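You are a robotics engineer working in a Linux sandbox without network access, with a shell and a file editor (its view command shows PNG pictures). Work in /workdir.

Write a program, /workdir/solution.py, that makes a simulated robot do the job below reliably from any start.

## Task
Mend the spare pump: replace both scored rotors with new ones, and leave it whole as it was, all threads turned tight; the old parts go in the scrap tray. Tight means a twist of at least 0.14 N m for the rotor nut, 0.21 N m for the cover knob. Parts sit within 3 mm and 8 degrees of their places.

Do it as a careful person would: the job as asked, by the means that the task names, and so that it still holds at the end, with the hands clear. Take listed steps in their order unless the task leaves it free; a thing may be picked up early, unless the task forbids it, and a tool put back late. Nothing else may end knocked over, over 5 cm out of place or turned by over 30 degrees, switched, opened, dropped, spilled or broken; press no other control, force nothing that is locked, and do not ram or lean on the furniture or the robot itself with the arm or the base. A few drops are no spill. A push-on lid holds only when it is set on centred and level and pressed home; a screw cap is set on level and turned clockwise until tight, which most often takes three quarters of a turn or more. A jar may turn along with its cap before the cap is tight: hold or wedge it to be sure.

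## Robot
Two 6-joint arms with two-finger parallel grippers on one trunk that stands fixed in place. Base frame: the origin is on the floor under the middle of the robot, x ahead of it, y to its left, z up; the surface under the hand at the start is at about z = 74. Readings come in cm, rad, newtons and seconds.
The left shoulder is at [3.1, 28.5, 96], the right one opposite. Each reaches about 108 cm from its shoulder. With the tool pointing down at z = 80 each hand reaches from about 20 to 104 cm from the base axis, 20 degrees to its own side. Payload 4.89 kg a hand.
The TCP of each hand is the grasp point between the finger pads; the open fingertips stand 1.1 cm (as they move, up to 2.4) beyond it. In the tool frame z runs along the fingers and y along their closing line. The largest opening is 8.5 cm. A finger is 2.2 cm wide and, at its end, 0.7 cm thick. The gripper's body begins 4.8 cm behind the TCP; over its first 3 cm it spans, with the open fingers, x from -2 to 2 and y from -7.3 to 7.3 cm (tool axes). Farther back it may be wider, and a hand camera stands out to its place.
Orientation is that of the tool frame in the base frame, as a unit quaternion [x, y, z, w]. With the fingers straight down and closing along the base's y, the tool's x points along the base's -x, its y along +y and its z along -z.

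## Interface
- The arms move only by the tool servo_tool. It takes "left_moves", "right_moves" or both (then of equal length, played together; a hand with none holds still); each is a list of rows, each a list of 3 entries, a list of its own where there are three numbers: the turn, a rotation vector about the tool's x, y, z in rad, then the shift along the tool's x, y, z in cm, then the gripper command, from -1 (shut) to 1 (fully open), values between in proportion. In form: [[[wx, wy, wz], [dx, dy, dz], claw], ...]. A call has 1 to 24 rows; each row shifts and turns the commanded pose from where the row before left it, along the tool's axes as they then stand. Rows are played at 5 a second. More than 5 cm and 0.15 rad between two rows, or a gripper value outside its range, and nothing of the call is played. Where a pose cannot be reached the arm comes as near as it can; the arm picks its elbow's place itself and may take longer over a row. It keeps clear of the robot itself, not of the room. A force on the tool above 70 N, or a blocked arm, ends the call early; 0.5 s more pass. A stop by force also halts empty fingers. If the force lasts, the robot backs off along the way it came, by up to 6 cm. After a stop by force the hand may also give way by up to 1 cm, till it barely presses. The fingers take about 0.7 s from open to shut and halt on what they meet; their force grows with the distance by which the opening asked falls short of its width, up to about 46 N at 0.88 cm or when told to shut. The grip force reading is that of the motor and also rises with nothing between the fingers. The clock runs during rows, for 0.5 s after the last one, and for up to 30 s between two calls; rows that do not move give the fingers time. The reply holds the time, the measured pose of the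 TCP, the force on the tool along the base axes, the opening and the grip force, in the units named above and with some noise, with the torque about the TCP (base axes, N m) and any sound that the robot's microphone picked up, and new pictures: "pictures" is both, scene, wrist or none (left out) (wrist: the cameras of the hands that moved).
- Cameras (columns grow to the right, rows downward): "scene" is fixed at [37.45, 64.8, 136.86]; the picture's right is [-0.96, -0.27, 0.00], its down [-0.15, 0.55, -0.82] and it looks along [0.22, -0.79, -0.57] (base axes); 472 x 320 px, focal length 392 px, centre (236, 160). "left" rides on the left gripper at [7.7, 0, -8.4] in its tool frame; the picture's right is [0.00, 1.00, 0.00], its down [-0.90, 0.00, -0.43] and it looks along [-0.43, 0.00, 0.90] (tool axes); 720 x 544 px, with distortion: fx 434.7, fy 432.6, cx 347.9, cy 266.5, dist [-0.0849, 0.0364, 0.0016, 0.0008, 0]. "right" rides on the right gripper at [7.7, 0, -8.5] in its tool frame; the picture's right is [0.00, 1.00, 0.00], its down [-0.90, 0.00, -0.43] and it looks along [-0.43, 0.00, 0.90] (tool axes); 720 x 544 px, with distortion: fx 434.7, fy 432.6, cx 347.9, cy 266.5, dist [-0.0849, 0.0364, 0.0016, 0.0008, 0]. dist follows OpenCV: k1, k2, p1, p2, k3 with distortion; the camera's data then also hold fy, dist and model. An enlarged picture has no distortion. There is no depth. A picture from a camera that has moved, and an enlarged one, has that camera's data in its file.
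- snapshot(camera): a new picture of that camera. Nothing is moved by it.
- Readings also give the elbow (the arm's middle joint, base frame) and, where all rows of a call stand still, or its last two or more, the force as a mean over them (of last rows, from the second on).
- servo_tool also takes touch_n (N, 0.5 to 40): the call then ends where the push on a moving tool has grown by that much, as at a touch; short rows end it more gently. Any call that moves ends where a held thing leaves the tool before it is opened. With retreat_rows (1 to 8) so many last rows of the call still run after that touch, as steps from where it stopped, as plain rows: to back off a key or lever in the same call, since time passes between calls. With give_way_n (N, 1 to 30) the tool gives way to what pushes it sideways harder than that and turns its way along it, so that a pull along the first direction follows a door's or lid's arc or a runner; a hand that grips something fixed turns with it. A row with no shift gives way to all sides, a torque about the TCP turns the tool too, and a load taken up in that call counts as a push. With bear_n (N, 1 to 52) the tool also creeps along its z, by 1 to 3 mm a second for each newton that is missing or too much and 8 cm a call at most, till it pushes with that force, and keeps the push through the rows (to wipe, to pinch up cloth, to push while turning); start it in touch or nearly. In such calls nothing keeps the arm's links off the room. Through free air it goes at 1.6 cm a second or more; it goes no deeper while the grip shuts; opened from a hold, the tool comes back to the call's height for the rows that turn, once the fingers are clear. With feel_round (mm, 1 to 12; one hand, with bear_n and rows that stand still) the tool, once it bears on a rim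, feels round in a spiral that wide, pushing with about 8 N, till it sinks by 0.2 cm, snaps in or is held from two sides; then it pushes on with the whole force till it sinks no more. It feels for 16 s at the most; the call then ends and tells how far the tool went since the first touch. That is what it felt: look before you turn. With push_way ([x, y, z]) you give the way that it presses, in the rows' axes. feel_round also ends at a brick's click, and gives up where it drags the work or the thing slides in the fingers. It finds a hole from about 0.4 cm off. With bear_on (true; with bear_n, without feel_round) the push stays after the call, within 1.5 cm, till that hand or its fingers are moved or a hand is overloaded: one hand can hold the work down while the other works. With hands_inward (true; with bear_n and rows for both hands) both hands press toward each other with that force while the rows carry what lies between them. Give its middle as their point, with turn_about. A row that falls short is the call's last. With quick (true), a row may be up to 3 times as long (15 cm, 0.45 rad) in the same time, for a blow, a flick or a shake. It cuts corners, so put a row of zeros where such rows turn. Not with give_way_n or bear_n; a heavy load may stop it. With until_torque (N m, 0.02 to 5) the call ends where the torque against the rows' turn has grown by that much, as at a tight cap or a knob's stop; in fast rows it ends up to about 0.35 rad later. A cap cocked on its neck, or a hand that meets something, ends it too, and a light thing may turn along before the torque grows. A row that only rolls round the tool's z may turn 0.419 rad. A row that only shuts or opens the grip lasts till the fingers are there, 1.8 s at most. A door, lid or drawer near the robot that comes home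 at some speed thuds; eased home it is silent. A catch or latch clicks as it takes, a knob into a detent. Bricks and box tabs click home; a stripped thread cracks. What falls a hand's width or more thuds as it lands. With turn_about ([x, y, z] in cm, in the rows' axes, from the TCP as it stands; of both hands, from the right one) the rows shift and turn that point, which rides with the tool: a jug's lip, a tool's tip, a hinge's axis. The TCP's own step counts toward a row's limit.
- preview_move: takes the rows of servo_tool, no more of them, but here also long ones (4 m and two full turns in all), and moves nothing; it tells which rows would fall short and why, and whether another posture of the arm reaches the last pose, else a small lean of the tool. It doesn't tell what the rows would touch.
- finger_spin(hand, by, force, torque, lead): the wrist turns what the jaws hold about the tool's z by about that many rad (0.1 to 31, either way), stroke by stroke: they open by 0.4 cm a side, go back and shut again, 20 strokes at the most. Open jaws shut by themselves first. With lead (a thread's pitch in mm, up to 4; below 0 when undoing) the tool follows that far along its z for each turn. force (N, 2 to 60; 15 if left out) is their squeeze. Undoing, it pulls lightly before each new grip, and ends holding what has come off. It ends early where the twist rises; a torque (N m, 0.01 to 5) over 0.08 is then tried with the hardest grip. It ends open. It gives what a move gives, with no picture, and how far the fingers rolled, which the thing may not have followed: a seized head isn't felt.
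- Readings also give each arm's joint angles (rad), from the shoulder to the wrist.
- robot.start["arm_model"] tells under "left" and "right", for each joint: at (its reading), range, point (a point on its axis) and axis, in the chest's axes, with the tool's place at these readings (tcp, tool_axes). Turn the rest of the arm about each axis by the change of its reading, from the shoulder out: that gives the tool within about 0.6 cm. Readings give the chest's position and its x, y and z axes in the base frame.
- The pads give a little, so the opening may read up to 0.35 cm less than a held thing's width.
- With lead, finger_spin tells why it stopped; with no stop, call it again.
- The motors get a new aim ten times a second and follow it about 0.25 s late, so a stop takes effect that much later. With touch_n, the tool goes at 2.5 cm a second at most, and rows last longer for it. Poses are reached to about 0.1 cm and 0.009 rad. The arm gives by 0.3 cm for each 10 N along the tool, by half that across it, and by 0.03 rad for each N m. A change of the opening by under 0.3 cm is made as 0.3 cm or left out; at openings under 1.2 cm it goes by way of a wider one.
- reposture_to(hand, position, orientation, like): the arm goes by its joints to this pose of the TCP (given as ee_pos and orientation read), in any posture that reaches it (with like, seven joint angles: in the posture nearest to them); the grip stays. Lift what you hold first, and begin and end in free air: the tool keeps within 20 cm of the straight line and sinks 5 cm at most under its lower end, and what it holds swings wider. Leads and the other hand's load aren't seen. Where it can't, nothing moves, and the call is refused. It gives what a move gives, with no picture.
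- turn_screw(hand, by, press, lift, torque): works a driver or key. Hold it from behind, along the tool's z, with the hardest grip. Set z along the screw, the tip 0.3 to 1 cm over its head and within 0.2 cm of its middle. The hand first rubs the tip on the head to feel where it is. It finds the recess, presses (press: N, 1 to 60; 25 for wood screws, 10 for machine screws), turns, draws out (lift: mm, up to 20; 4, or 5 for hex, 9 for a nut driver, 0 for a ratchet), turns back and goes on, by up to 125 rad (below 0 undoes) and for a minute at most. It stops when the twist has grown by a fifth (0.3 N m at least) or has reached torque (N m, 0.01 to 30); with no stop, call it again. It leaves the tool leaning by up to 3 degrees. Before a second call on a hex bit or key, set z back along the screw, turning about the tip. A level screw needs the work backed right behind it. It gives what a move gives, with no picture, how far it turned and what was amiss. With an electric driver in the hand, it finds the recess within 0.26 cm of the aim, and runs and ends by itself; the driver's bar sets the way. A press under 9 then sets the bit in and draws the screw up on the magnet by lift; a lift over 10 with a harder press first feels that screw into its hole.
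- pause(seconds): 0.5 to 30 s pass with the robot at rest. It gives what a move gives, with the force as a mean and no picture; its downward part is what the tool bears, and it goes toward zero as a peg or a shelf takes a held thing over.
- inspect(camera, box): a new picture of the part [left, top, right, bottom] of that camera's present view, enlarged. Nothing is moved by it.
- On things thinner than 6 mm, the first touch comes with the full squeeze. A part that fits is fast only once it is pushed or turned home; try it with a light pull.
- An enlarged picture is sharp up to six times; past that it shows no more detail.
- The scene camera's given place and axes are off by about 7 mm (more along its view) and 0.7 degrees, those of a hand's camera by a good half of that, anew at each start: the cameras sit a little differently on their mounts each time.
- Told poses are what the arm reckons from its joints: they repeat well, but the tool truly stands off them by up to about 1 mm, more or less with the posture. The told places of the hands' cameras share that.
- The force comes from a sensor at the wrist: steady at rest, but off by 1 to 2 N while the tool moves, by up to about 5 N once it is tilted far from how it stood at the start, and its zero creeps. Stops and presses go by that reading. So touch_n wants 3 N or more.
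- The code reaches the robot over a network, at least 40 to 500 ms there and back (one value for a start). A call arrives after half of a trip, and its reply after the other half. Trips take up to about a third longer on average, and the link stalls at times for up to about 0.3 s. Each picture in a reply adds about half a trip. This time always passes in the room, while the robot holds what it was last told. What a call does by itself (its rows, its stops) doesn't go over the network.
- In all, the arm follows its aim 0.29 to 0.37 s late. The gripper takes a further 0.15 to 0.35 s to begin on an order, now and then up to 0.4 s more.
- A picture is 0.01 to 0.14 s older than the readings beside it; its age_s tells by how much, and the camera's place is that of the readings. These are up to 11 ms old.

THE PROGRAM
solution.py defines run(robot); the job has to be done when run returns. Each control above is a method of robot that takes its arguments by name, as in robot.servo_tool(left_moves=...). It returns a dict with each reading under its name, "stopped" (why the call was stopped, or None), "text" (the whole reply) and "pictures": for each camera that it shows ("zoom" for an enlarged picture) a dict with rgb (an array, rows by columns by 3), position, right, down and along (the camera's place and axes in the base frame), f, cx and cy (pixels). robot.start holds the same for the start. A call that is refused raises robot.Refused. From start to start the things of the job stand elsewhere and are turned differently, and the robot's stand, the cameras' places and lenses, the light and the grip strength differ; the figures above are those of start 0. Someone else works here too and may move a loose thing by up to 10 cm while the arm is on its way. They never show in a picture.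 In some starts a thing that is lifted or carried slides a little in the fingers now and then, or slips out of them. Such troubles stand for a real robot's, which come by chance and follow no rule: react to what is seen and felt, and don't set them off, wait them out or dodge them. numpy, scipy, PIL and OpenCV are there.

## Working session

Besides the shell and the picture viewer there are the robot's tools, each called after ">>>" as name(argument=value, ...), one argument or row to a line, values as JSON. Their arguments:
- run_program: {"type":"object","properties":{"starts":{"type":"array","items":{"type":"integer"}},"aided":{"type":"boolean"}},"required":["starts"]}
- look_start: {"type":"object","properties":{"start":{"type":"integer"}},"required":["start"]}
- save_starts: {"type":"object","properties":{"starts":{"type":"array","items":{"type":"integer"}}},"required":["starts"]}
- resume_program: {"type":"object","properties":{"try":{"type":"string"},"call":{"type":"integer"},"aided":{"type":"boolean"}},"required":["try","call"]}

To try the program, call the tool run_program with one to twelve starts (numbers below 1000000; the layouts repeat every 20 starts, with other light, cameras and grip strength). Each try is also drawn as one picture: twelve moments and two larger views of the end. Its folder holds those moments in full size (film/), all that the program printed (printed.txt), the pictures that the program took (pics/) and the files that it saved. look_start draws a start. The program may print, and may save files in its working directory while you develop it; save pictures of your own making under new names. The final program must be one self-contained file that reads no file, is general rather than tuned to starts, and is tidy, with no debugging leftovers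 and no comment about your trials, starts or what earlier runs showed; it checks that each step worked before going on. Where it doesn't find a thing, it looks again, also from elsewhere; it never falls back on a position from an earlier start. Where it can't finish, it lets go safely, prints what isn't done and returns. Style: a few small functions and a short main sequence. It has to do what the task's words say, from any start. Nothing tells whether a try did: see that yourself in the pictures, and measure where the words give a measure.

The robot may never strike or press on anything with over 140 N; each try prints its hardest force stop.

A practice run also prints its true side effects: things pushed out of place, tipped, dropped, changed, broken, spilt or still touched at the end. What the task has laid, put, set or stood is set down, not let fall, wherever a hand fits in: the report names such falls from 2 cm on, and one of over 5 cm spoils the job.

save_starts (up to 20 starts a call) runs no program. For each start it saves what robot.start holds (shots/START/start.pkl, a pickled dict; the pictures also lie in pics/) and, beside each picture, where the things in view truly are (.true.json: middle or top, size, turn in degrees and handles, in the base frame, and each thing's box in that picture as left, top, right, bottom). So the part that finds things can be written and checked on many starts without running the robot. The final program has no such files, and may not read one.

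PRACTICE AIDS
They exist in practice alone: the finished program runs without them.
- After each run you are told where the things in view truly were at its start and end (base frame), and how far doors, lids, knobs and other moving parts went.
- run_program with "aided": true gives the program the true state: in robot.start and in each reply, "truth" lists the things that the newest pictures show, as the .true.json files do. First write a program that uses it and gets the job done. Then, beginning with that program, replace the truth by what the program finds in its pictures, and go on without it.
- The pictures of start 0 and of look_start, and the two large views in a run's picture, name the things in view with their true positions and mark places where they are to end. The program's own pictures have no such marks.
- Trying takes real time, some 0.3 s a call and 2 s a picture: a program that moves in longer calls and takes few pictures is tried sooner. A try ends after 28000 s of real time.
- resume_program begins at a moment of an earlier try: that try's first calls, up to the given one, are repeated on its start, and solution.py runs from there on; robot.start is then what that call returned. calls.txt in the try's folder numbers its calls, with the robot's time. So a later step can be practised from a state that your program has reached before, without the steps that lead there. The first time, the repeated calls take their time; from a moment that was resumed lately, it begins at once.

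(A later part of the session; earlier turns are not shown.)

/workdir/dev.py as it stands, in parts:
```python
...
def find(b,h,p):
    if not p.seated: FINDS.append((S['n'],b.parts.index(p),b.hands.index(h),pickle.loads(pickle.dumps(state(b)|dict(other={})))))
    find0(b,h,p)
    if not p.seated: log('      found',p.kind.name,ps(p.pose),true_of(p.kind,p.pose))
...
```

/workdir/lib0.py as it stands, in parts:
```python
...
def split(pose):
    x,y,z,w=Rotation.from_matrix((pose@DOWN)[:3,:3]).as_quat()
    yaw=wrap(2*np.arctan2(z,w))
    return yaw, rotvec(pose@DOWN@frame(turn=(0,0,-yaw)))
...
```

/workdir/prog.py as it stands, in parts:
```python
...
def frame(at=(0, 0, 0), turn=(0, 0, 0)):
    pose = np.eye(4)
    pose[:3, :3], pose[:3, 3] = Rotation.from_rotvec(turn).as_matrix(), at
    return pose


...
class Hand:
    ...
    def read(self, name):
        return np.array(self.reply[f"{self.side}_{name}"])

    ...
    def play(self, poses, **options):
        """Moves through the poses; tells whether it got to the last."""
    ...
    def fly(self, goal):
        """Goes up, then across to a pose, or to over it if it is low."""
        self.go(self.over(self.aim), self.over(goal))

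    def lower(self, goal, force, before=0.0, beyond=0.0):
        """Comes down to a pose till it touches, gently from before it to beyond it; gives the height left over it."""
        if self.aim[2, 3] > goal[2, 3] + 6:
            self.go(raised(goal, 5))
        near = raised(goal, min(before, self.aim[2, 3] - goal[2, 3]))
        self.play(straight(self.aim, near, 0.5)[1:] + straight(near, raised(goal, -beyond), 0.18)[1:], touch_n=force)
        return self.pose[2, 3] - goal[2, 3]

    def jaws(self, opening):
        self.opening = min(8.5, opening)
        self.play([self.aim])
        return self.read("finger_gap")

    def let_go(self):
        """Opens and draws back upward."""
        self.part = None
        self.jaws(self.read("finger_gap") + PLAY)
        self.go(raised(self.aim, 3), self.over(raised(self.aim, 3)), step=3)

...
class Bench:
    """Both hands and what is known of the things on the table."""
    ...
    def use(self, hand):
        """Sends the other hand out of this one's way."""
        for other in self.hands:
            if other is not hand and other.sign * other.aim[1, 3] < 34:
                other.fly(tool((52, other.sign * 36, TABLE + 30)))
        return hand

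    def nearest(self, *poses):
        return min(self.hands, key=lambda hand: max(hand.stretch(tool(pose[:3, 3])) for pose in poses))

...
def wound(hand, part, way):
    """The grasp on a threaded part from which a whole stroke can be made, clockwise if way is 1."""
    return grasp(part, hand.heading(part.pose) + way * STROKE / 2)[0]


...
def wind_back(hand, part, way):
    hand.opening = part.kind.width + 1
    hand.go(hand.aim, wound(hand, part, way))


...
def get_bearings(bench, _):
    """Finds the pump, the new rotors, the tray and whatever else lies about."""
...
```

>>> run_program(
  starts=[0,1,2,4,5,6,7,10,11,12,13,16],
  aided=true,
)

```text
start 0: the program ran to its end; ended at 1612 s after 724 calls; force stops 0; side effects: none; picture: runs/025_start0/film.png
truly, at the start (base frame, cm): new rotor middle [49.4, 18.1, 75.8], turned -159.0 degrees; new rotor middle [68.9, 14.5, 75.8], turned -166.0 degrees; pump cover middle [71.5, 0.5, 83.3], turned -90.0 degrees; cover knob middle [71.5, 7.3, 84.5], turned -90.0 degrees; cover knob middle [71.5, -6.3, 84.5], turned -90.0 degrees; scrap tray top [67.4, -28.2, 74.4], turned -117.0 degrees; scrap tray middle [67.4, -28.2, 75.5], turned -117.0 degrees
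truly, at the end (base frame, cm): pump cover middle [71.5, 0.4, 83.3], turned -90.0 degrees; cover knob middle [71.5, 7.3, 84.5], turned -145.0 degrees; cover knob middle [71.5, -6.3, 84.5], turned -135.0 degrees; scored rotor middle [70.9, -30.0, 76.2], turned -90.0 degrees; scored rotor middle [64.2, -26.6, 76.2], turned -105.0 degrees; scrap tray top [67.4, -28.2, 74.4], turned -117.0 degrees; scrap tray middle [67.4, -28.2, 75.5], turned -117.0 degrees
[444 991s] rotor nut~ [479 1064s] rotor nut~ [585 1289s] cover knob~ [724 1612s] END fnob0.07 fnob0.01 fnut0.24 fnut0.20 lnut0.24 lnut0.17 lnob0.32 lnob0.08 cpu 42 mem 295

start 1: the program ran to its end; ended at 1400 s after 651 calls; force stops 0; side effects: none; picture: runs/025_start1/film.png
truly, at the start (base frame, cm): new rotor middle [58.8, 11.4, 75.8], turned 86.0 degrees; new rotor middle [79.7, 14.3, 75.8], turned -58.0 degrees; pump cover middle [76.5, -4.5, 83.3], turned -90.0 degrees; cover knob middle [76.5, 2.3, 84.5], turned -90.0 degrees; cover knob middle [76.5, -11.3, 84.5], turned -90.0 degrees; scrap tray top [66.5, -29.1, 74.4], turned -118.0 degrees; scrap tray middle [66.5, -29.1, 75.5], turned -118.0 degrees; pump leaflet middle [101.9, 5.2, 87.3], turned -91.0 degrees
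truly, at the end (base frame, cm): pump cover middle [76.5, -4.5, 83.3], turned -90.0 degrees; cover knob middle [76.5, 2.3, 84.5], turned -160.0 degrees; cover knob middle [76.5, -11.3, 84.5], turned 135.0 degrees; scored rotor middle [70.0, -31.0, 76.2], turned -90.0 degrees; scored rotor middle [63.3, -27.6, 76.2], turned -105.0 degrees; scrap tray top [66.5, -29.2, 74.4], turned -117.0 degrees; scrap tray middle [66.5, -29.2, 75.5], turned -117.0 degrees
[111 260s] cover knob~ [294 649s] new rotor~ [331 710s] rotor nut~ [344 736s] rotor nut~ [370 778s] rotor nut's thread didn't catch. [651 1400s] END  cpu 44 mem 293

start 2: the program ran to its end; ended at 908 s after 386 calls; force stops 0; side effects: none; picture: runs/025_start2/film.png
truly, at the start (base frame, cm): new rotor middle [66.2, 26.8, 75.8], turned -39.0 degrees; new rotor middle [78.0, 15.6, 75.8], turned 125.0 degrees; pump cover middle [71.5, 0.5, 83.3], turned -90.0 degrees; cover knob middle [71.5, 7.3, 84.5], turned -90.0 degrees; cover knob middle [71.5, -6.3, 84.5], turned -90.0 degrees; scrap tray top [73.4, -32.2, 74.4], turned -100.0 degrees; scrap tray middle [73.4, -32.2, 75.5], turned -100.0 degrees
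truly, at the end (base frame, cm): new rotor middle [66.2, 26.8, 75.8], turned -39.0 degrees; new rotor middle [78.0, 15.6, 75.8], turned 125.0 degrees; pump cover middle [53.8, 3.7, 75.5], turned -102.0 degrees; rotor nut middle [71.5, 2.7, 83.6], turned -90.0 degrees; rotor nut middle [71.5, -1.8, 83.6], turned -90.0 degrees; cover knob middle [59.6, -13.5, 76.2], turned 45.0 degrees; scored rotor middle [71.5, 2.7, 81.1], turned 0.0 degrees; scored rotor middle [71.5, -1.8, 81.1], turned -90.0 degrees; scrap tray top [73.4, -32.2, 74.4], turned -100.0 degrees; scrap tray middle [73.4, -32.2, 75.5], turned -100.0 degrees
[299 714s] fingers missed the cover. [327 775s] fingers missed the cover. [355 837s] fingers missed the cover. [383 899s] fingers missed the cover. [386 908s] Not done: take off (cover) [386 908s] Not done: take off (rotor nut) [386 908s] Not done: take off (rotor nut) [386 908s] Not done: note shafts  [386 908s] Not done: scrap (scored rotor) [386 908s] Not done: scrap (scored rotor) [386 908s] Not done: put on (new rotor) [386 908s] Not done: put on (new rotor) [386 908s] Not done: put on (rotor nut) [386 908s] Not done: put on (rotor nut) [386 908s] Not done: put on (cover) [386 908s] Not done: put on (cover knob) [386 908s] Not done: put on (cover knob) [386 908s] Not done: scrap (scored rotor) [386 908s] Not done: scrap (scored rotor) [386 908s] END  cpu 236 mem 293

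start 4: the program ran to its end; ended at 1676 s after 702 calls; force stops 0; side effects: none; picture: runs/025_start4/film.png
truly, at the start (base frame, cm): new rotor middle [50.0, 28.5, 75.8], turned 119.0 degrees; new rotor middle [48.7, 13.2, 75.8], turned 89.0 degrees; pump cover middle [61.5, 0.5, 83.3], turned -90.0 degrees; cover knob middle [61.5, 7.3, 84.5], turned -90.0 degrees; cover knob middle [61.5, -6.3, 84.5], turned -90.0 degrees; scrap tray top [70.6, -35.3, 74.4], turned -120.0 degrees; scrap tray middle [70.6, -35.3, 75.5], turned -120.0 degrees; pump leaflet middle [83.4, 2.6, 87.3], turned -77.0 degrees
truly, at the end (base frame, cm): pump cover middle [61.5, 0.5, 83.3], turned -90.0 degrees; cover knob middle [61.5, 7.3, 84.5], turned 78.0 degrees; cover knob middle [61.5, -6.3, 84.5], turned -149.0 degrees; scored rotor middle [74.0, -37.3, 76.2], turned -90.0 degrees; scored rotor middle [67.4, -33.6, 76.2], turned -115.0 degrees; scrap tray top [70.6, -35.3, 74.4], turned -120.0 degrees; scrap tray middle [70.6, -35.3, 75.5], turned -120.0 degrees
[77 181s] cover knob~ [244 628s] scored rotor~ [283 695s] new rotor~ [340 808s] new rotor~ [404 937s] rotor nut~ [412 952s] rotor nut isn't between the fingers. [447 1020s] rotor nut~ [498 1160s] rotor nut~ [510 1183s] rotor nut~ [587 1371s] cover knob~ [702 1676s] END  cpu 71 mem 293

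start 5: the program ran to its end; ended at 680 s after 328 calls; force stops 0; side effects: none; picture: runs/025_start5/film.png
truly, at the start (base frame, cm): new rotor middle [85.4, 19.4, 75.8], turned -22.0 degrees; new rotor middle [67.1, 7.6, 75.8], turned 172.0 degrees; pump cover middle [81.5, 0.5, 83.3], turned -90.0 degrees; cover knob middle [81.5, 7.3, 84.5], turned -90.0 degrees; cover knob middle [81.5, -6.3, 84.5], turned -90.0 degrees; scrap tray top [75.4, -32.5, 74.4], turned -106.0 degrees; scrap tray middle [75.4, -32.5, 75.5], turned -106.0 degrees
truly, at the end (base frame, cm): new rotor middle [85.4, 19.4, 75.8], turned -22.0 degrees; new rotor middle [67.1, 7.6, 75.8], turned 172.0 degrees; pump cover middle [58.6, 17.5, 75.5], turned -75.0 degrees; rotor nut middle [69.9, 14.4, 75.1], turned 58.0 degrees; rotor nut middle [81.5, -1.8, 83.6], turned -90.0 degrees; cover knob middle [63.8, 19.4, 76.5], turned 44.0 degrees; cover knob middle [69.4, -13.4, 76.2], turned 66.0 degrees; scored rotor middle [81.5, 2.7, 81.1], turned 0.0 degrees; scored rotor middle [81.5, -1.8, 81.1], turned -90.0 degrees; scrap tray top [75.4, -32.5, 74.4], turned -106.0 degrees; pump leaflet middle [103.5, -7.2, 87.3], turned -97.0 degrees; scrap tray middle [75.4, -32.5, 75.5], turned -106.0 degrees
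[219 477s] rotor nut~ [274 579s] rotor nut isn't to be seen. [328 679s] rotor nut isn't to be seen. [328 679s] EXC in take_off 5 SystemExit() fnob0.02 fnob0.04 fnut0.21 cpu 69 mem 284

start 6: the program ran to its end; ended at 1463 s after 558 calls; force stops 0; side effects: none; picture: runs/025_start6/film.png
truly, at the start (base frame, cm): new rotor middle [68.5, 14.5, 75.8], turned -101.0 degrees; new rotor middle [92.8, 19.3, 75.8], turned -159.0 degrees; pump cover middle [81.5, 0.5, 83.3], turned -90.0 degrees; cover knob middle [81.5, 7.3, 84.5], turned -90.0 degrees; cover knob middle [81.5, -6.3, 84.5], turned -90.0 degrees; scrap tray top [75.9, -21.2, 74.4], turned -109.0 degrees; scrap tray middle [75.9, -21.2, 75.5], turned -109.0 degrees
truly, at the end (base frame, cm): new rotor middle [68.5, 14.5, 75.8], turned -101.0 degrees; new rotor middle [92.8, 19.3, 75.8], turned -159.0 degrees; pump cover middle [57.5, 16.6, 75.5], turned -75.0 degrees; rotor nut middle [81.5, 4.9, 80.4], turned 14.0 degrees; rotor nut middle [81.5, -1.8, 83.6], turned -90.0 degrees; cover knob middle [76.4, 15.6, 76.2], turned 46.0 degrees; cover knob middle [64.0, -11.6, 76.2], turned 47.0 degrees; scored rotor middle [81.5, 2.7, 81.1], turned 0.0 degrees; scored rotor middle [81.5, -1.8, 81.1], turned -90.0 degrees; scrap tray top [75.9, -21.2, 74.4], turned -109.0 degrees; scrap tray middle [75.9, -21.2, 75.5], turned -109.0 degrees
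[367 964s] Mishap: something is in the way of the fingers at the rotor nut. [414 1094s] Mishap: something is in the way of the fingers at the rotor nut. [461 1218s] Mishap: something is in the way of the fingers at the rotor nut. [508 1336s] Mishap: something is in the way of the fingers at the rotor nut. [555 1456s] Mishap: something is in the way of the fingers at the rotor nut. [558 1463s] Not done: take off (rotor nut) [558 1463s] Not done: take off (rotor nut) [558 1463s] Not done: note shafts  [558 1463s] Not done: scrap (scored rotor) [558 1463s] Not done: scrap (scored rotor) [558 1463s] Not done: put on (new rotor) [558 1463s] Not done: put on (new rotor) [558 1463s] Not done: put on (rotor nut) [558 1463s] Not done: put on (rotor nut) [558 1463s] Not done: put on (cover) [558 1463s] Not done: put on (cover knob) [558 1463s] Not done: put on (cover knob) [558 1463s] Not done: scrap (scored rotor) [558 1463s] Not done: scrap (scored rotor) [558 1463s] END  cpu 369 mem 295

start 7: the program ran to its end; ended at 1653 s after 713 calls; force stops 0; side effects: none; picture: runs/025_start7/film.png
truly, at the start (base frame, cm): new rotor middle [83.7, 28.3, 75.8], turned 121.0 degrees; new rotor middle [66.3, 13.0, 75.8], turned 52.0 degrees; pump cover middle [81.5, 0.5, 83.3], turned -90.0 degrees; cover knob middle [81.5, 7.3, 84.5], turned -90.0 degrees; cover knob middle [81.5, -6.3, 84.5], turned -90.0 degrees; scrap tray top [69.7, -24.7, 74.4], turned -95.0 degrees; scrap tray middle [69.7, -24.7, 75.5], turned -95.0 degrees
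truly, at the end (base frame, cm): pump cover middle [81.5, 0.4, 83.3], turned -90.0 degrees; cover knob middle [81.5, 7.3, 84.5], turned -168.0 degrees; cover knob middle [81.5, -6.3, 84.5], turned -161.0 degrees; scored rotor middle [73.5, -24.9, 76.2], turned -63.0 degrees; scored rotor middle [65.9, -24.5, 76.2], turned -105.0 degrees; scrap tray top [69.7, -24.7, 74.4], turned -95.0 degrees; scrap tray middle [69.7, -24.7, 75.5], turned -95.0 degrees
[76 171s] cover knob~ [278 644s] new rotor~ [420 973s] cover~ [431 1002s] Mishap: something is in the way of the fingers at the cover. [575 1318s] cover knob~ [713 1652s] END  cpu 225 mem 295

start 10: the program ran to its end; ended at 2008 s after 964 calls; force stops 0; side effects: none; picture: runs/025_start10/film.png
truly, at the start (base frame, cm): new rotor middle [92.9, -11.1, 75.8], turned -85.0 degrees; new rotor middle [77.4, 18.3, 75.8], turned -111.0 degrees; pump cover middle [81.5, -4.5, 83.3], turned -90.0 degrees; cover knob middle [81.5, 2.3, 84.5], turned -90.0 degrees; cover knob middle [81.5, -11.3, 84.5], turned -90.0 degrees; scrap tray top [79.8, -29.9, 74.4], turned -93.0 degrees; scrap tray middle [79.8, -29.9, 75.5], turned -93.0 degrees
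truly, at the end (base frame, cm): pump cover middle [81.5, -4.6, 83.3], turned -90.0 degrees; cover knob middle [81.5, 2.3, 84.5], turned 102.0 degrees; cover knob middle [81.5, -11.3, 84.5], turned -134.0 degrees; scored rotor middle [84.0, -30.1, 76.2], turned -52.0 degrees; scored rotor middle [82.7, -34.3, 75.9], turned -2.0 degrees; scrap tray top [79.8, -30.0, 74.4], turned -93.0 degrees; scrap tray middle [79.8, -30.0, 75.5], turned -93.0 degrees; pump leaflet middle [106.1, -4.8, 87.3], turned -90.0 degrees
[76 160s] cover knob~ [115 273s] cover knob~ [229 546s] scored rotor~ [270 614s] scored rotor~ [335 750s] new rotor~ [417 919s] rotor nut~ [441 959s] rotor nut's thread didn't catch. [469 1005s] right arm was stopped: stopped in row 12 (right hand): the arm was blocked (forearm on something outside); the commanded pose is now the measured one. [509 1064s] right arm was stopped: stopped in row 2 (right hand): the arm was blocked (forearm on something outside); the commanded pose is now the measured one. [577 1213s] cover~ [610 1297s] cover~ [697 1454s] cover knob~ [758 1572s] cover knob~ [841 1764s] cover knob~ [863 1798s] cover knob~ [964 2008s] END  cpu 254 mem 279

start 11: the program ran to its end; ended at 971 s after 383 calls; force stops 0; side effects: none; picture: runs/025_start11/film.png
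truly, at the start (base frame, cm): new rotor middle [59.5, 17.3, 75.8], turned -58.0 degrees; new rotor middle [85.4, 16.9, 75.8], turned 46.0 degrees; pump cover middle [76.5, -4.5, 83.3], turned -90.0 degrees; cover knob middle [76.5, 2.3, 84.5], turned -90.0 degrees; cover knob middle [76.5, -11.3, 84.5], turned -90.0 degrees; scrap tray top [72.9, -31.2, 74.4], turned -96.0 degrees; scrap tray middle [72.9, -31.2, 75.5], turned -96.0 degrees
truly, at the end (base frame, cm): new rotor middle [59.5, 17.3, 75.8], turned -58.0 degrees; new rotor middle [85.4, 16.9, 75.8], turned 46.0 degrees; pump cover middle [60.5, -7.6, 75.5], turned -74.0 degrees; rotor nut middle [76.5, -2.3, 83.6], turned -90.0 degrees; rotor nut middle [76.5, -6.8, 83.6], turned -90.0 degrees; cover knob middle [65.0, 9.1, 76.2], turned 46.0 degrees; cover knob middle [64.4, -17.9, 76.2], turned 55.0 degrees; scored rotor middle [76.5, -2.3, 81.1], turned 0.0 degrees; scored rotor middle [76.5, -6.8, 81.1], turned -90.0 degrees; scrap tray top [72.9, -31.2, 74.4], turned -96.0 degrees; scrap tray middle [72.9, -31.2, 75.5], turned -96.0 degrees
[306 783s] fingers missed the cover. [330 840s] cover isn't between the fingers. [356 904s] fingers missed the cover. [380 961s] cover isn't between the fingers. [383 971s] Not done: take off (cover) [383 971s] Not done: take off (rotor nut) [383 971s] Not done: take off (rotor nut) [383 971s] Not done: note shafts  [383 971s] Not done: scrap (scored rotor) [383 971s] Not done: scrap (scored rotor) [383 971s] Not done: put on (new rotor) [383 971s] Not done: put on (new rotor) [383 971s] Not done: put on (rotor nut) [383 971s] Not done: put on (rotor nut) [383 971s] Not done: put on (cover) [383 971s] Not done: put on (cover knob) [383 971s] Not done: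 put on (cover knob) [383 971s] Not done: scrap (scored rotor) [383 971s] Not done: scrap (scored rotor) [383 971s] END  cpu 239 mem 293

start 12: the program ran to its end; ended at 1863 s after 840 calls; force stops 0; side effects: none; picture: runs/025_start12/film.png
truly, at the start (base frame, cm): new rotor middle [82.4, 16.8, 75.8], turned 159.0 degrees; new rotor middle [56.3, -9.2, 75.8], turned 67.0 degrees; pump cover middle [71.5, -4.5, 83.3], turned -90.0 degrees; cover knob middle [71.5, 2.3, 84.5], turned -90.0 degrees; cover knob middle [71.5, -11.3, 84.5], turned -90.0 degrees; scrap tray top [61.4, -37.4, 74.4], turned -109.0 degrees; scrap tray middle [61.4, -37.4, 75.5], turned -109.0 degrees
truly, at the end (base frame, cm): pump cover middle [71.5, -4.5, 83.3], turned -90.0 degrees; cover knob middle [71.5, 2.3, 84.5], turned -73.0 degrees; scored rotor middle [65.0, -38.6, 76.2], turned -90.0 degrees; scored rotor middle [58.0, -36.2, 76.2], turned -120.0 degrees; scrap tray top [61.4, -37.4, 74.4], turned -109.0 degrees; scrap tray middle [61.4, -37.4, 75.5], turned -109.0 degrees
[71 161s] cover knob~ [224 578s] rotor nut~ [423 992s] rotor nut's thread didn't catch. [431 1004s] rotor nut~ [441 1022s] fingers missed the rotor nut. [525 1162s] rotor nut~ [549 1203s] rotor nut's thread didn't catch. [703 1514s] cover knob~ [840 1862s] END  cpu 221 mem 289

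start 13: the program ran to its end; ended at 1767 s after 845 calls; force stops 0; side effects: none; picture: runs/025_start13/film.png
truly, at the start (base frame, cm): new rotor middle [78.2, 9.7, 75.8], turned 120.0 degrees; new rotor middle [74.3, 23.8, 75.8], turned 27.0 degrees; pump cover middle [71.5, -4.5, 83.3], turned -90.0 degrees; cover knob middle [71.5, 2.3, 84.5], turned -90.0 degrees; cover knob middle [71.5, -11.3, 84.5], turned -90.0 degrees; scrap tray top [63.9, -27.5, 74.4], turned -65.0 degrees; scrap tray middle [63.9, -27.5, 75.5], turned -65.0 degrees
truly, at the end (base frame, cm): pump cover middle [71.5, -4.5, 83.3], turned -90.0 degrees; cover knob middle [71.5, 2.3, 84.5], turned -141.0 degrees; cover knob middle [71.5, -11.3, 84.5], turned -124.0 degrees; scored rotor middle [62.2, -27.3, 76.2], turned -45.0 degrees; scored rotor middle [67.3, -26.6, 76.2], turned -72.0 degrees; scrap tray top [64.3, -28.2, 74.4], turned -68.0 degrees; scrap tray middle [64.3, -28.2, 75.5], turned -68.0 degrees
[148 313s] cover knob~ [181 426s] cover~ [201 465s] cover~ [337 754s] scored rotor~ [356 790s] scored rotor~ [466 991s] rotor nut~ [483 1021s] rotor nut~ [620 1314s] cover~ [764 1598s] cover knob~ [845 1767s] END fnob0.04 fnob0.08 fnut0.25 fnut0.25 lnut0.23 lnut0.21 lnob0.33 lnob0.29 cpu 234 mem 289

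start 16: the program ran to its end; ended at 1858 s after 780 calls; force stops 0; side effects: none; picture: runs/025_start16/film.png
truly, at the start (base frame, cm): new rotor middle [66.3, 18.1, 75.8], turned 1.0 degrees; new rotor middle [55.8, 28.0, 75.8], turned 72.0 degrees; pump cover middle [66.5, 0.5, 83.3], turned -90.0 degrees; cover knob middle [66.5, 7.3, 84.5], turned -90.0 degrees; cover knob middle [66.5, -6.3, 84.5], turned -90.0 degrees; scrap tray top [74.5, -33.2, 74.4], turned -126.0 degrees; scrap tray middle [74.5, -33.2, 75.5], turned -126.0 degrees; pump leaflet middle [89.2, 3.0, 87.3], turned -81.0 degrees
truly, at the end (base frame, cm): pump cover middle [66.5, 0.5, 83.3], turned -90.0 degrees; cover knob middle [66.5, 7.3, 84.5], turned -165.0 degrees; cover knob middle [66.5, -6.3, 84.5], turned -157.0 degrees; scored rotor middle [77.3, -35.1, 76.2], turned -37.0 degrees; scored rotor middle [71.6, -31.2, 75.9], turned 51.0 degrees; scrap tray top [74.5, -33.2, 74.4], turned -126.0 degrees; scrap tray middle [74.5, -33.2, 75.5], turned -126.0 degrees
[116 285s] cover knob~ [169 427s] rotor nut~ [229 579s] scored rotor~ [250 621s] scored rotor~ [294 736s] scored rotor isn't between the fingers. [408 970s] new rotor~ [458 1092s] rotor nut~ [491 1155s] rotor nut~ [513 1196s] rotor nut's thread didn't catch. [658 1542s] cover~ [780 1858s] END  cpu 396 mem 293
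```

```bash
cd /workdir && grep -h "BREAK" runs/025_start0/log.txt runs/025_start13/log.txt runs/025_start5/log.txt | sed 's/0\././g' | cut -c1-150; echo; for s in 2 11 5 6; do echo "== $s"; grep -n "^##\|DROP" runs/025_start$s/log.txt | head -5 | cut -c1-120; grep "found" runs/025_start$s/log.txt | grep -v BREAK | sed -n 3,5p | cut -c1-130; done
```

```text
BREAK found cover knob [.07, -.0, .03, .03, .04, .05, .03, .04, .03, .02, .03, .04, .03, .03]
BREAK found cover knob [.01, -.0, -.01, .01, -.01, .01, -.01, -.0, -.0, -.01, -.0, .01, -.02, -.0]
BREAK found rotor nut [.21, .21, .24, .23, .23, .2, .2, .23, .23, .23, .21, .23, .23, .22]
BREAK found rotor nut [.2, .2, .19, .17, .19, .16, .16, .16, .15, .13, .11, .09, .08, .07]
BREAK left rotor nut [.24, .21, .2, .2, .17, .16, .15, .14, .11, .1, .09, .07, .06, .05]
BREAK left rotor nut [.11, .14, .15, .17, .16, .12, .11, .11, .12, .08, .08, .05, .04, .03]
BREAK left cover knob [.32, .28, .11, .12, .05, -.03, .12, .03, .01, .05, .06, .06, .06, .06]
BREAK left cover knob [.08, -.02, .01, -.04, -.08, -.04, -.08, -.03, -.01, -.08, -.05, -.01, -.03, -.03]
BREAK found cover knob [-.06, -.04, .02, .02, -.04, .03, .01, .01, .03, .03, .04, .01, .02, .02]
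BREAK found cover knob [.08, .05, .03, .04, .04, .02, .03, .02, .01, .02, .04, .02, .03, .03]
BREAK found rotor nut [.23, .22, .25, .21, .24, .24, .23, .24, .21, .19, .17, .16, .14, .12]
BREAK found rotor nut [.23, .23, .24, .24, .25, .24, .24, .22, .18, .19, .19, .16, .15, .12]
BREAK left rotor nut [.19, .17, .2, .21, .23, .22, .2, .21, .16, .16, .17, .14, .11, .12]
BREAK left rotor nut [.21, .2, .18, .12, .16, .13, .13, .11, .1, .08, .07, .04, .03, .01]
BREAK left cover knob [.33, .24, .13, .1, .2, -.0, .08, .02, .01, .01, .02, .03, .01, .03]
BREAK left cover knob [.29, .25, .11, .19, .06, .03, .12, .11, .09, .09, -.03, .03, .02, .05]
BREAK found cover knob [-.0, -.02, .01, .02, .02, .01, .01, .02, .01, .02, .02, .02, .02, .01]
BREAK found cover knob [-.03, -.01, -.02, .02, .02, .02, .04, .03, .02, .01, .02, .03, .04, .03]
BREAK found rotor nut [.21, .21, .2, .15, .2, .2, .21, .2, .21, .2, .2, .16, .16, .16]

== 2
225:DROP
227:## [131 327s] Mishap: the cover slipped out of the fingers.
287:## [159 410s] Mishap: the fingers missed the cover.
343:## [187 470s] Mishap: the fingers missed the cover.
397:## [215 533s] Mishap: the fingers missed the cover.
      found cover [53.91  3.68 76.53] y78.2 t0.0 | d[ 0.11 -0.02  2.51] dy0 T180
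      found scrap tray [ 73.58 -32.25  74.03] y80.1 t0.0 | d[ 0.18 -0.05  0.03] dy0 T0
      found new rotor [66.17 26.89 73.99] y50.9 t0.0 | d[-0.03  0.09 -0.01] dy-0 T0
== 11
176:DROP
178:## [108 304s] Mishap: the cover knob slipped out of the fingers.
229:DROP
231:## [148 393s] Mishap: the cover slipped out of the fingers.
296:## [176 481s] Mishap: the fingers missed the cover.
      found cover knob [ 64.47 -17.84  73.96] y-5.1 t0.0 | d[0.07 0.06 0.01] dy0 T0
      found cover [60.52 -7.58 76.38] y106.0 t0.0 | d[0.02 0.02 2.35] dy-0 T180
      found scrap tray [ 73.03 -31.11  73.96] y84.2 t0.0 | d[ 0.13  0.09 -0.04] dy0 T0
== 5
309:DROP
311:## [219 477s] Mishap: the rotor nut slipped out of the fingers.
410:## [274 579s] Mishap: the rotor nut isn't to be seen.
507:## [328 679s] Mishap: the rotor nut isn't to be seen.
541:## [328 679s] EXC in take_off 5 SystemExit()
      found cover [58.62 17.51 74.03] y105.4 t0.0 | d[0.02 0.01 0.  ] dy0 T0
== 6
242:DROP
244:## [168 419s] Mishap: the rotor nut slipped out of the fingers.
266:## [179 451s] Mishap: something is in the way of the fingers at the rotor nut.
382:## [226 584s] Mishap: something is in the way of the fingers at the rotor nut.
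496:## [273 711s] Mishap: something is in the way of the fingers at the rotor nut.
      found cover [57.46 16.6  74.01] y104.4 t0.0 | d[-0.04 -0.   -0.01] dy-1 T0
      found rotor nut [81.24  5.57 81.31] y108.4 t72.4 | d[-0.19  0.06  1.11] dy0 T90
      found scrap tray [ 76.1  -21.29  74.05] y71.3 t0.0 | d[ 0.2  -0.09  0.05] dy0 T0
```

```bash
cd /workdir && n=$(grep -n "BREAK left cover knob" runs/025_start0/log.txt | tail -1 | cut -d: -f1); sed -n "$((n-30)),$((n+14))p" runs/025_start0/log.txt | sed 's/put_on>//; s/screw_on>//; s/  */ /g; s/e\[[^]]*\]//' | cut -c1-130
```

```text
676 1509.6 r wind_back>go x19 [71.45 -6.21 88.27] y-175.6 t0.1  F[ 0.7 -0.3 0.9] Tz0.03 g3.95 w-2.90 
677 1515.9 r stroke x16 [71.46 -6.26 88.17] y-148.0 t0.2  F[ 0.2 -0.3 3.3] Tz0.08 g2.88 w2.90 {'until_torque': 0.1} 
678 1521.1 r wind_back>go x19 [71.44 -6.23 88.13] y-175.5 t0.2  F[ 0.9 -0.1 1. ] Tz0.07 g3.95 w-2.90 
679 1525.9 r stroke x16 [71.44 -6.28 88.04] y-148.0 t0.2  F[0.4 0.2 1.4] Tz0.09 g2.88 w2.90 {'until_torque': 0.1} 
680 1531.0 r wind_back>go x19 [71.45 -6.25 88.02] y-175.8 t0.2  F[0.5 0.2 0.9] Tz0.07 g3.95 w-2.90 
681 1535.5 r stroke x16 [71.47 -6.26 87.91] y-147.8 t0.2  F[ 1.8 -0.6 1.4] Tz0.09 g2.88 w2.90 {'until_torque': 0.1} 
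682 1540.5 r wind_back>go x19 [71.47 -6.23 87.88] y-175.6 t0.2  F[ 0.7 -0.1 1.7] Tz0.06 g3.95 w-2.90 
683 1545.4 r stroke x16 [71.46 -6.25 87.79] y-148.0 t0.3  F[ 0.4 -0.3 1.7] Tz0.07 g2.88 w2.90 {'until_torque': 0.1} 
684 1550.5 r wind_back>go x19 [71.45 -6.21 87.78] y-175.4 t0.1  F[ 0.8 -0.2 1.6] Tz0.07 g3.95 w-2.90 
685 1553.8 r stroke x16 [71.46 -6.24 87.72] y11.3 t0.1  F[0.4 0.5 1.2] Tz-0.08 g2.88 w0.12 {'until_torque': 0.1} 10 (right hand): 
686 1556.5 r tighten>wind_back>go x7 [71.46 -6.23 87.73] y69.0 t0.1  F[ 0.8 -0.5 1.2] Tz0.07 g3.95 w-0.88 
687 1558.2 r tighten>jaws x1 [71.47 -6.23 87.75] y69.0 t0.1  F[-1. -0.5 3. ] Tz0.16 g2.88 w-0.88 
688 1559.6 r tighten x3 [71.47 -6.23 87.74] y66.0 t0.1  F[ 2.2 -0.6 1.2] Tz0.24 g2.88 w-0.83 
689 1561.1 r tighten x3 [71.47 -6.23 87.74] y62.7 t0.2  F[-0.4 -0.8 2.6] Tz0.39 g2.88 w-0.78 
690 1563.6 r wind_back>go x6 [71.37 -6.27 87.77] y18.5 t0.1  F[ 1. -0.1 1.3] Tz0.05 g3.95 w-0.00 
691 1565.3 r jaws x1 [71.39 -6.28 87.77] y18.6 t0.1  F[ 0.8 -1.7 2.2] Tz-0.07 g2.88 w-0.01 
692 1566.6 r screw_on x2 [71.39 -6.28 87.76] y19.6 t0.1  F[0.7 0.7 1.3] Tz-0.08 g2.88 w-0.02 
693 1567.9 r screw_on x2 [71.39 -6.28 87.76] y21.1 t0.2  F[ 1. -0.3 1.6] Tz0.02 g2.88 w-0.05 
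694 1569.2 r screw_on x2 [71.39 -6.28 87.75] y22.5 t0.2  F[ 0.7 -1.2 1.2] Tz-0.01 g2.88 w-0.07 
695 1570.5 r screw_on x2 [71.39 -6.28 87.74] y24.1 t0.2  F[0. 0. 1.3] Tz0.04 g2.88 w-0.10 
696 1571.8 r screw_on x2 [71.39 -6.29 87.74] y25.5 t0.2  F[0.1 0.5 1.1] Tz0.08 g2.88 w-0.13 
697 1573.1 r screw_on x2 [71.38 -6.29 87.73] y27.0 t0.1  F[-0.1 1.6 1.3] Tz0.04 g2.88 w-0.15 
698 1574.4 r screw_on x2 [71.38 -6.29 87.73] y28.6 t0.2  F[0.1 1.6 1.9] Tz0.08 g2.88 w-0.18 
699 1575.7 r screw_on x2 [71.38 -6.29 87.73] y29.9 t0.2  F[-0.5 1. 1.6] Tz0.03 g2.88 w-0.20 
700 1577.0 r screw_on x2 [71.38 -6.29 87.73] y31.3 t0.2  F[ 1.7 -2.2 1.7] Tz0.01 g2.88 w-0.23 
701 1578.3 r screw_on x2 [71.38 -6.3 87.73] y32.8 t0.2  F[1.2 0.2 2. ] Tz0.08 g2.88 w-0.26 
702 1579.6 r screw_on x2 [71.38 -6.3 87.73] y34.2 t0.2  F[0.4 0.3 1.2] Tz0.05 g2.88 w-0.28 
703 1580.9 r screw_on x2 [71.38 -6.3 87.73] y35.5 t0.1  F[ 0.3 -0.6 0.9] Tz0.01 g2.88 w-0.30 
704 1582.2 r screw_on x2 [71.39 -6.3 87.73] y37.2 t0.2  F[ 0.3 -0.8 1.6] Tz0.03 g2.88 w-0.33 
705 1583.6 r screw_on x2 [71.39 -6.3 87.73] y38.3 t0.2  F[ 0.6 -0.6 1.4] Tz0.03 g2.88 w-0.35 
BREAK left cover knob [0.08, -0.02, 0.01, -0.04, -0.08, -0.04, -0.08, -0.03, -0.01, -0.08, -0.05, -0.01, -0.03, -0.03]
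706 1586.1 r tighten>wind_back>go x6 [71.46 -6.27 87.74] y68.1 t0.1  F[0.7 0.5 0.9] Tz0.07 g3.89 w-0.87 
707 1587.5 r tighten>jaws x1 [71.46 -6.27 87.75] y68.1 t0.1  F[0.7 0.2 0.9] Tz0.06 g2.88 w-0.87 
708 1589.0 r tighten x3 [71.46 -6.27 87.75] y64.8 t0.1  F[ 0.4 -0.5 1.3] Tz0.08 g2.88 w-0.81 
709 1590.5 r tighten x3 [71.46 -6.27 87.74] y61.3 t0.1  F[ 0.4 -0.1 1.6] Tz0.13 g2.88 w-0.75 
710 1592.0 r tighten x3 [71.46 -6.27 87.74] y57.9 t0.1  F[ 1.7 -1. 0.8] Tz0.05 g2.88 w-0.69 
711 1593.5 r tighten x3 [71.46 -6.27 87.74] y54.7 t0.1  F[-0.1 0.1 2.3] Tz0.21 g2.88 w-0.64 
712 1595.0 r tighten x3 [71.45 -6.27 87.74] y51.4 t0.1  F[ 0.8 -0.6 1.5] Tz0.15 g2.88 w-0.58 
713 1596.5 r tighten x3 [71.45 -6.27 87.74] y48.2 t0.1  F[-0.4 -0.4 2. ] Tz0.43 g2.88 w-0.52 
714 1598.2 r let_go>jaws x1 [71.45 -6.27 87.74] y47.5 t0.1  F[ 0.5 -0.4 1.5] Tz0.05 g4.37 w-0.51 
715 1599.9 r let_go>go x4 [71.44 -6.26 93.5 ] y47.5 t0.1  F[ 1.3 -0.5 1.1] Tz0.04 g4.37 w-0.51 
===== scrap 3 scored rotor after call 715
716 1602.8 r look>fly>go x8 [ 67.48 -28.2 93.5 ] y-0.2 t0.3  F[0.9 0. 1.1] Tz0.06 g8.51 w0.01 
717 1602.8 snapshot {'camera': 'right'} find>examine>look
 fit1 scrap tray 0.60 c[0.86 0.04] [ 67.55 -28.18 74. ] y63.0 t0.0 | d[0.15 0.02 0. ] dy0 T0
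```

```bash
cd /workdir && cat > solution.py <<'EOF'
import sys; sys.path.insert(0,'/workdir')
import dev, numpy as np
P=dev.P
def body(robot):
    b=P.Bench(robot); P.get_bearings(b,None); out=open('exp.txt','w')
    for part in b.knobs:
        h=b.use(b.nearest(part.pose)); b.find(h,part)
        def yaw():
            r=robot.snapshot(camera=h.side)
            T=[t for t in r['truth'] if t['name']=='cover knob' and np.hypot(*(np.array(t['centre'][:2])-part.pose[:2,3]))<1]
            return T[0]['yaw'] if T else None
        def tz(n=3):
            v=[]
            for _ in range(n): h.play([h.aim]); v.append(float(h.read('ft_torque')[2]))
            return v
        def say(*a): print(*a,file=out,flush=True)
        pose=P.wound(h,part,0); h.opening=4.4; h.fly(pose); h.lower(pose,8)
        say('==',h.side,'open',yaw(),tz()); h.jaws(0); say('shut',yaw(),tz())
        for i in range(5): h.play([h.aim@P.frame(turn=(0,0,-0.06))]); say(' back',tz(2),yaw())
        for i in range(14): h.play([h.aim@P.frame(turn=(0,0,0.06))]); say(' on',tz(4),yaw(),h.read('finger_gap'))
        h.jaws(3.9); say('open',yaw(),tz())
        for w in 0.1,0.17,-0.05,0.25:
            P.wind_back(h,part,w); h.jaws(0); t=tz(); y=yaw(); h.jaws(3.9); say('regrip',w,t,y,yaw())
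        h.let_go()
def run(robot): dev.run(robot,body)
EOF
```

```text
(no output)
```

>>> run_program(
  starts=[0,13],
  aided=true,
)

```text
start 0: the program ran to its end; ended at 402 s after 352 calls; force stops 0; side effects: none; picture: runs/026_start0/film.png
truly, at the start (base frame, cm): new rotor middle [49.4, 18.1, 75.8], turned -159.0 degrees; new rotor middle [68.9, 14.5, 75.8], turned -166.0 degrees; pump cover middle [71.5, 0.5, 83.3], turned -90.0 degrees; cover knob middle [71.5, 7.3, 84.5], turned -90.0 degrees; cover knob middle [71.5, -6.3, 84.5], turned -90.0 degrees; scrap tray top [67.4, -28.2, 74.4], turned -117.0 degrees; scrap tray middle [67.4, -28.2, 75.5], turned -117.0 degrees
truly, at the end (base frame, cm): new rotor middle [49.4, 18.1, 75.8], turned -159.0 degrees; new rotor middle [68.9, 14.5, 75.8], turned -166.0 degrees; pump cover middle [71.5, 0.5, 83.3], turned -90.0 degrees; cover knob middle [71.5, 7.3, 84.5], turned -103.0 degrees; cover knob middle [71.5, -6.3, 84.5], turned -102.0 degrees; pump leaflet middle [93.8, 5.0, 87.3], turned -85.0 degrees
[352 401s] END  cpu 20 mem 295

start 13: the program ran to its end; ended at 339 s after 352 calls; force stops 0; side effects: none; picture: runs/026_start13/film.png
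truly, at the start (base frame, cm): new rotor middle [78.2, 9.7, 75.8], turned 120.0 degrees; new rotor middle [74.3, 23.8, 75.8], turned 27.0 degrees; pump cover middle [71.5, -4.5, 83.3], turned -90.0 degrees; cover knob middle [71.5, 2.3, 84.5], turned -90.0 degrees; cover knob middle [71.5, -11.3, 84.5], turned -90.0 degrees; scrap tray top [63.9, -27.5, 74.4], turned -65.0 degrees; scrap tray middle [63.9, -27.5, 75.5], turned -65.0 degrees
truly, at the end (base frame, cm): new rotor middle [78.2, 9.7, 75.8], turned 120.0 degrees; new rotor middle [74.3, 23.8, 75.8], turned 27.0 degrees; pump cover middle [71.5, -4.5, 83.3], turned -90.0 degrees; cover knob middle [71.5, 2.3, 84.5], turned -103.0 degrees; cover knob middle [71.5, -11.3, 84.5], turned -102.0 degrees; scrap tray top [63.9, -27.5, 74.4], turned -65.0 degrees; scrap tray middle [63.9, -27.5, 75.5], turned -65.0 degrees; pump leaflet middle [95.8, 2.4, 87.3], turned -84.0 degrees
[352 339s] END  cpu 18 mem 289
```

```bash
cd /workdir && paste <(sed 's/0\././g; s/, / /g' runs/026_start0/exp.txt | cut -c1-62 | awk '{printf "%-62s\n",$0}') <(sed 's/0\././g; s/, / /g' runs/026_start13/exp.txt | cut -c1-62)
```

```text
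== left open -9.0 [.01 .0 .0]                                 	== left open -9.0 [.01 .0 .0]
shut -9.0 [-.08 .0 -.06]                                      	shut -9.0 [-.04 -.09 .11]
 back [-.03 -.01] -86.0                                       	 back [-.02 .0] -87.0
 back [-.03 -.03] -83.0                                       	 back [.0 .0] -83.0
 back [-.04 -.03] -8.0                                        	 back [-.01 -.01] -8.0
 back [-.03 -.02] -76.0                                       	 back [-.02 -.02] -76.0
 back [-.01 -.01] -73.0                                       	 back [.0 .01] -73.0
 on [.02 .02 .03 .02] -76.0 2.88                              	 on [.02 .01 .02 .02] -76.0 2.88
 on [.03 .02 .03 .01] -79.0 2.88                              	 on [.02 .01 .01 .02] -8.0 2.88
 on [.03 .01 .01 .02] -83.0 2.88                              	 on [.03 .04 .03 .03] -83.0 2.88
 on [.02 .03 .02 .02] -86.0 2.88                              	 on [.03 .03 .02 .02] -87.0 2.88
 on [-.05 .06 -.08 -.07] -9.0 2.88                            	 on [-.04 .06 .01 -.06] -9.0 2.88
 on [.12 .06 -.05 -.06] -93.0 2.88                            	 on [.09 -.09 -.03 .16] -93.0 2.88
 on [.07 .2 .14 .1] -96.0 2.88                                	 on [.26 .13 -.04 -.09] -96.0 2.88
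 on [.04 .02 -.04 -.1] -98.0 2.88                             	 on [.07 .0 -.06 -.03] -99.0 2.88
 on [.11 .24 .18 .1] -10.0 2.88                               	 on [.15 .11 .34 .22] -101.0 2.88
 on [.35 .1 .05 -.11] -101.0 2.88                             	 on [.22 .06 .01 .02] -102.0 2.88
 on [.12 .24 .25 .22] -102.0 2.88                             	 on [.26 .12 .2 .12] -102.0 2.88
 on [.13 .11 .06 -.1] -103.0 2.88                             	 on [.13 .2 .15 .04] -102.0 2.88
 on [.0 -.11 -.06 .05] -103.0 2.88                            	 on [.26 .02 -.06 -.1] -103.0 2.88
 on [.13 .11 .12 -.02] -103.0 2.88                            	 on [.31 .02 .13 -.12] -103.0 2.88
open -103.0 [.01 .0 .0]                                       	open -103.0 [-.01 -.02 -.02]
regrip .1 [-.08 -.13 -.18] -103.0 -103.0                      	regrip .1 [.07 .11 -.04] -103.0 -103.0
regrip .17 [-.06 -.18 .05] -103.0 -103.0                      	regrip .17 [-.03 -.03 -.15] -103.0 -103.0
regrip -.05 [-.14 .14 .09] -103.0 -103.0                      	regrip -.05 [.04 -.16 -.05] -103.0 -103.0
regrip .25 [-.03 -.04 .14] -103.0 -103.0                      	regrip .25 [-.05 .04 .16] -103.0 -103.0
== right open -9.0 [.06 .06 .07]                              	== right open -9.0 [.01 .01 .01]
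shut -9.0 [.19 .03 .02]                                       	shut -9.0 [-.08 -.11 -.05]
 back [-.01 .08] -87.0                                        	 back [.06 -.05] -87.0
 back [-.02 -.01] -83.0                                       	 back [-.05 -.02] -83.0
 back [.0 .01] -8.0                                           	 back [-.03 -.01] -8.0
 back [.01 .0] -77.0                                          	 back [-.03 -.03] -76.0
 back [.01 .0] -73.0                                          	 back [-.03 -.02] -73.0
 on [.04 .05 .04 .03] -77.0 2.88                              	 on [.01 .0 .01 .01] -76.0 2.88
 on [.07 .08 .07 .07] -8.0 2.88                               	 on [.0 -.01 -.01 -.01] -79.0 2.88
 on [.01 -.01 -.03 -.01] -84.0 2.88                           	 on [.01 .02 .02 .01] -83.0 2.88
 on [.01 -.02 .09 .04] -87.0 2.88                             	 on [-.06 -.08 .06 .06] -86.0 2.88
 on [.12 .14 -.03 -.03] -9.0 2.88                             	 on [-.12 -.03 -.08 -.07] -9.0 2.88
 on [.25 -.08 .2 .09] -93.0 2.88                              	 on [.04 .09 .02 -.05] -93.0 2.88
 on [.08 .25 .05 -.05] -96.0 2.88                             	 on [.11 .13 .01 .17] -96.0 2.88
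 on [.36 .0 .02 .11] -99.0 2.88                               	 on [.16 -.03 .19 .04] -99.0 2.88
 on [.25 .21 .11 -.06] -99.0 2.88                             	 on [.24 .0 .18 -.05] -10.0 2.88
 on [.25 .09 .04 .01] -10.0 2.88                              	 on [.16 .09 -.02 .18] -101.0 2.88
 on [.16 .11 .1 -.03] -10.0 2.88                              	 on [.38 .1 .25 .04] -101.0 2.88
 on [.18 .07 .12 .13] -101.0 2.88                             	 on [.2 .11 .01 -.03] -101.0 2.88
 on [.28 .28 .28 .28] -102.0 2.88                             	 on [.11 .08 .12 .15] -102.0 2.88
 on [.19 .15 .17 .12] -102.0 2.88                             	 on [.09 -.01 -.09 -.18] -102.0 2.88
open -102.0 [.04 .03 .04]                                     	open -102.0 [.01 .0 .0]
regrip .1 [.09 .15 .13] -102.0 -102.0                         	regrip .1 [-.13 -.15 .13] -102.0 -102.0
regrip .17 [-.05 .12 -.08] -102.0 -102.0                      	regrip .17 [.17 .0 -.18] -102.0 -102.0
regrip -.05 [-.11 .03 .12] -102.0 -102.0                      	regrip -.05 [.01 -.2 .07] -102.0 -102.0
regrip .25 [-.02 -.06 -.08] -102.0 -102.0                     	regrip .25 [-.11 .01 -.02] -102.0 -102.0
```

```bash
cd /workdir && python - <<'EOF'
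s=open('solution.py').read()
a=s.index("        for i in range(5): h.play"); b=s.index("        h.let_go()")
s=s[:a]+'''        h.play([h.aim@P.frame(turn=(0,0,-0.1*i)) for i in range(1,5)]); say(' back',yaw())
        if h.side=='left':
            for tq in 0.05,0.14,0.21,0.21,0.26,0.32,0.45:
                h.reply=r=robot.finger_spin(hand=h.side,by=1.5,torque=tq,lead=1.25); h.aim=h.pose
                say(' spin',tq,yaw(),r['stopped'],[l for l in r['text'].split('\\n') if not l.startswith(('time_s','left_','right_','chest','stopped'))])
            h.opening=3.9
        else:
            h.play([h.aim@P.frame(turn=(0,0,0.1*i)) for i in range(1,5)]); say(' seat',yaw())
            for step,n in (0.03,8),(0.03,8),(0.06,8),(0.12,4),(0.24,3),(0.4,2):
                h.play([h.aim@P.frame(turn=(0,0,step*i)) for i in range(1,n+1)]); say(' run',step,n,float(h.read('ft_torque')[2]),yaw())
            h.jaws(3.9); P.wind_back(h,part,1); say('zero',tz()); h.jaws(0)
            for step,n in [(0.15,1)]*8+[(0.4,1)]*8:
                h.play([h.aim@P.frame(turn=(0,0,step*i)) for i in range(1,n+1)]); say(' one',step,float(h.read('ft_torque')[2]),yaw())
'''+s[b:]
open('solution.py','w').write(s)
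EOF
```

```text
(no output)
```

>>> run_program(
  starts=[0,7],
  aided=true,
)

```text
start 0: the program ran to its end; ended at 263 s after 140 calls; force stops 0; side effects: none; picture: runs/027_start0/film.png
truly, at the start (base frame, cm): new rotor middle [49.4, 18.1, 75.8], turned -159.0 degrees; new rotor middle [68.9, 14.5, 75.8], turned -166.0 degrees; pump cover middle [71.5, 0.5, 83.3], turned -90.0 degrees; cover knob middle [71.5, 7.3, 84.5], turned -90.0 degrees; cover knob middle [71.5, -6.3, 84.5], turned -90.0 degrees; scrap tray top [67.4, -28.2, 74.4], turned -117.0 degrees; scrap tray middle [67.4, -28.2, 75.5], turned -117.0 degrees
truly, at the end (base frame, cm): new rotor middle [49.4, 18.1, 75.8], turned -159.0 degrees; new rotor middle [68.9, 14.5, 75.8], turned -166.0 degrees; pump cover middle [71.5, 0.5, 83.3], turned -90.0 degrees; cover knob middle [71.5, 7.3, 84.5], turned -105.0 degrees; cover knob middle [71.5, -6.3, 84.5], turned -108.0 degrees; pump leaflet middle [93.8, 5.0, 87.3], turned -85.0 degrees; scrap tray middle [67.4, -28.2, 75.5], turned -117.0 degrees
[140 263s] END  cpu 18 mem 295

start 7: the program ran to its end; ended at 254 s after 140 calls; force stops 0; side effects: none; picture: runs/027_start7/film.png
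truly, at the start (base frame, cm): new rotor middle [83.7, 28.3, 75.8], turned 121.0 degrees; new rotor middle [66.3, 13.0, 75.8], turned 52.0 degrees; pump cover middle [81.5, 0.5, 83.3], turned -90.0 degrees; cover knob middle [81.5, 7.3, 84.5], turned -90.0 degrees; cover knob middle [81.5, -6.3, 84.5], turned -90.0 degrees; scrap tray top [69.7, -24.7, 74.4], turned -95.0 degrees; scrap tray middle [69.7, -24.7, 75.5], turned -95.0 degrees
truly, at the end (base frame, cm): new rotor middle [83.7, 28.3, 75.8], turned 121.0 degrees; new rotor middle [66.3, 13.0, 75.8], turned 52.0 degrees; pump cover middle [81.5, 0.5, 83.3], turned -90.0 degrees; cover knob middle [81.5, 7.3, 84.5], turned -104.0 degrees; cover knob middle [81.5, -6.3, 84.5], turned -107.0 degrees; scrap tray top [69.7, -24.7, 74.4], turned -95.0 degrees; pump leaflet middle [102.6, -10.0, 87.3], turned -88.0 degrees; scrap tray middle [69.7, -24.7, 75.5], turned -95.0 degrees
[140 254s] END  cpu 17 mem 294
```

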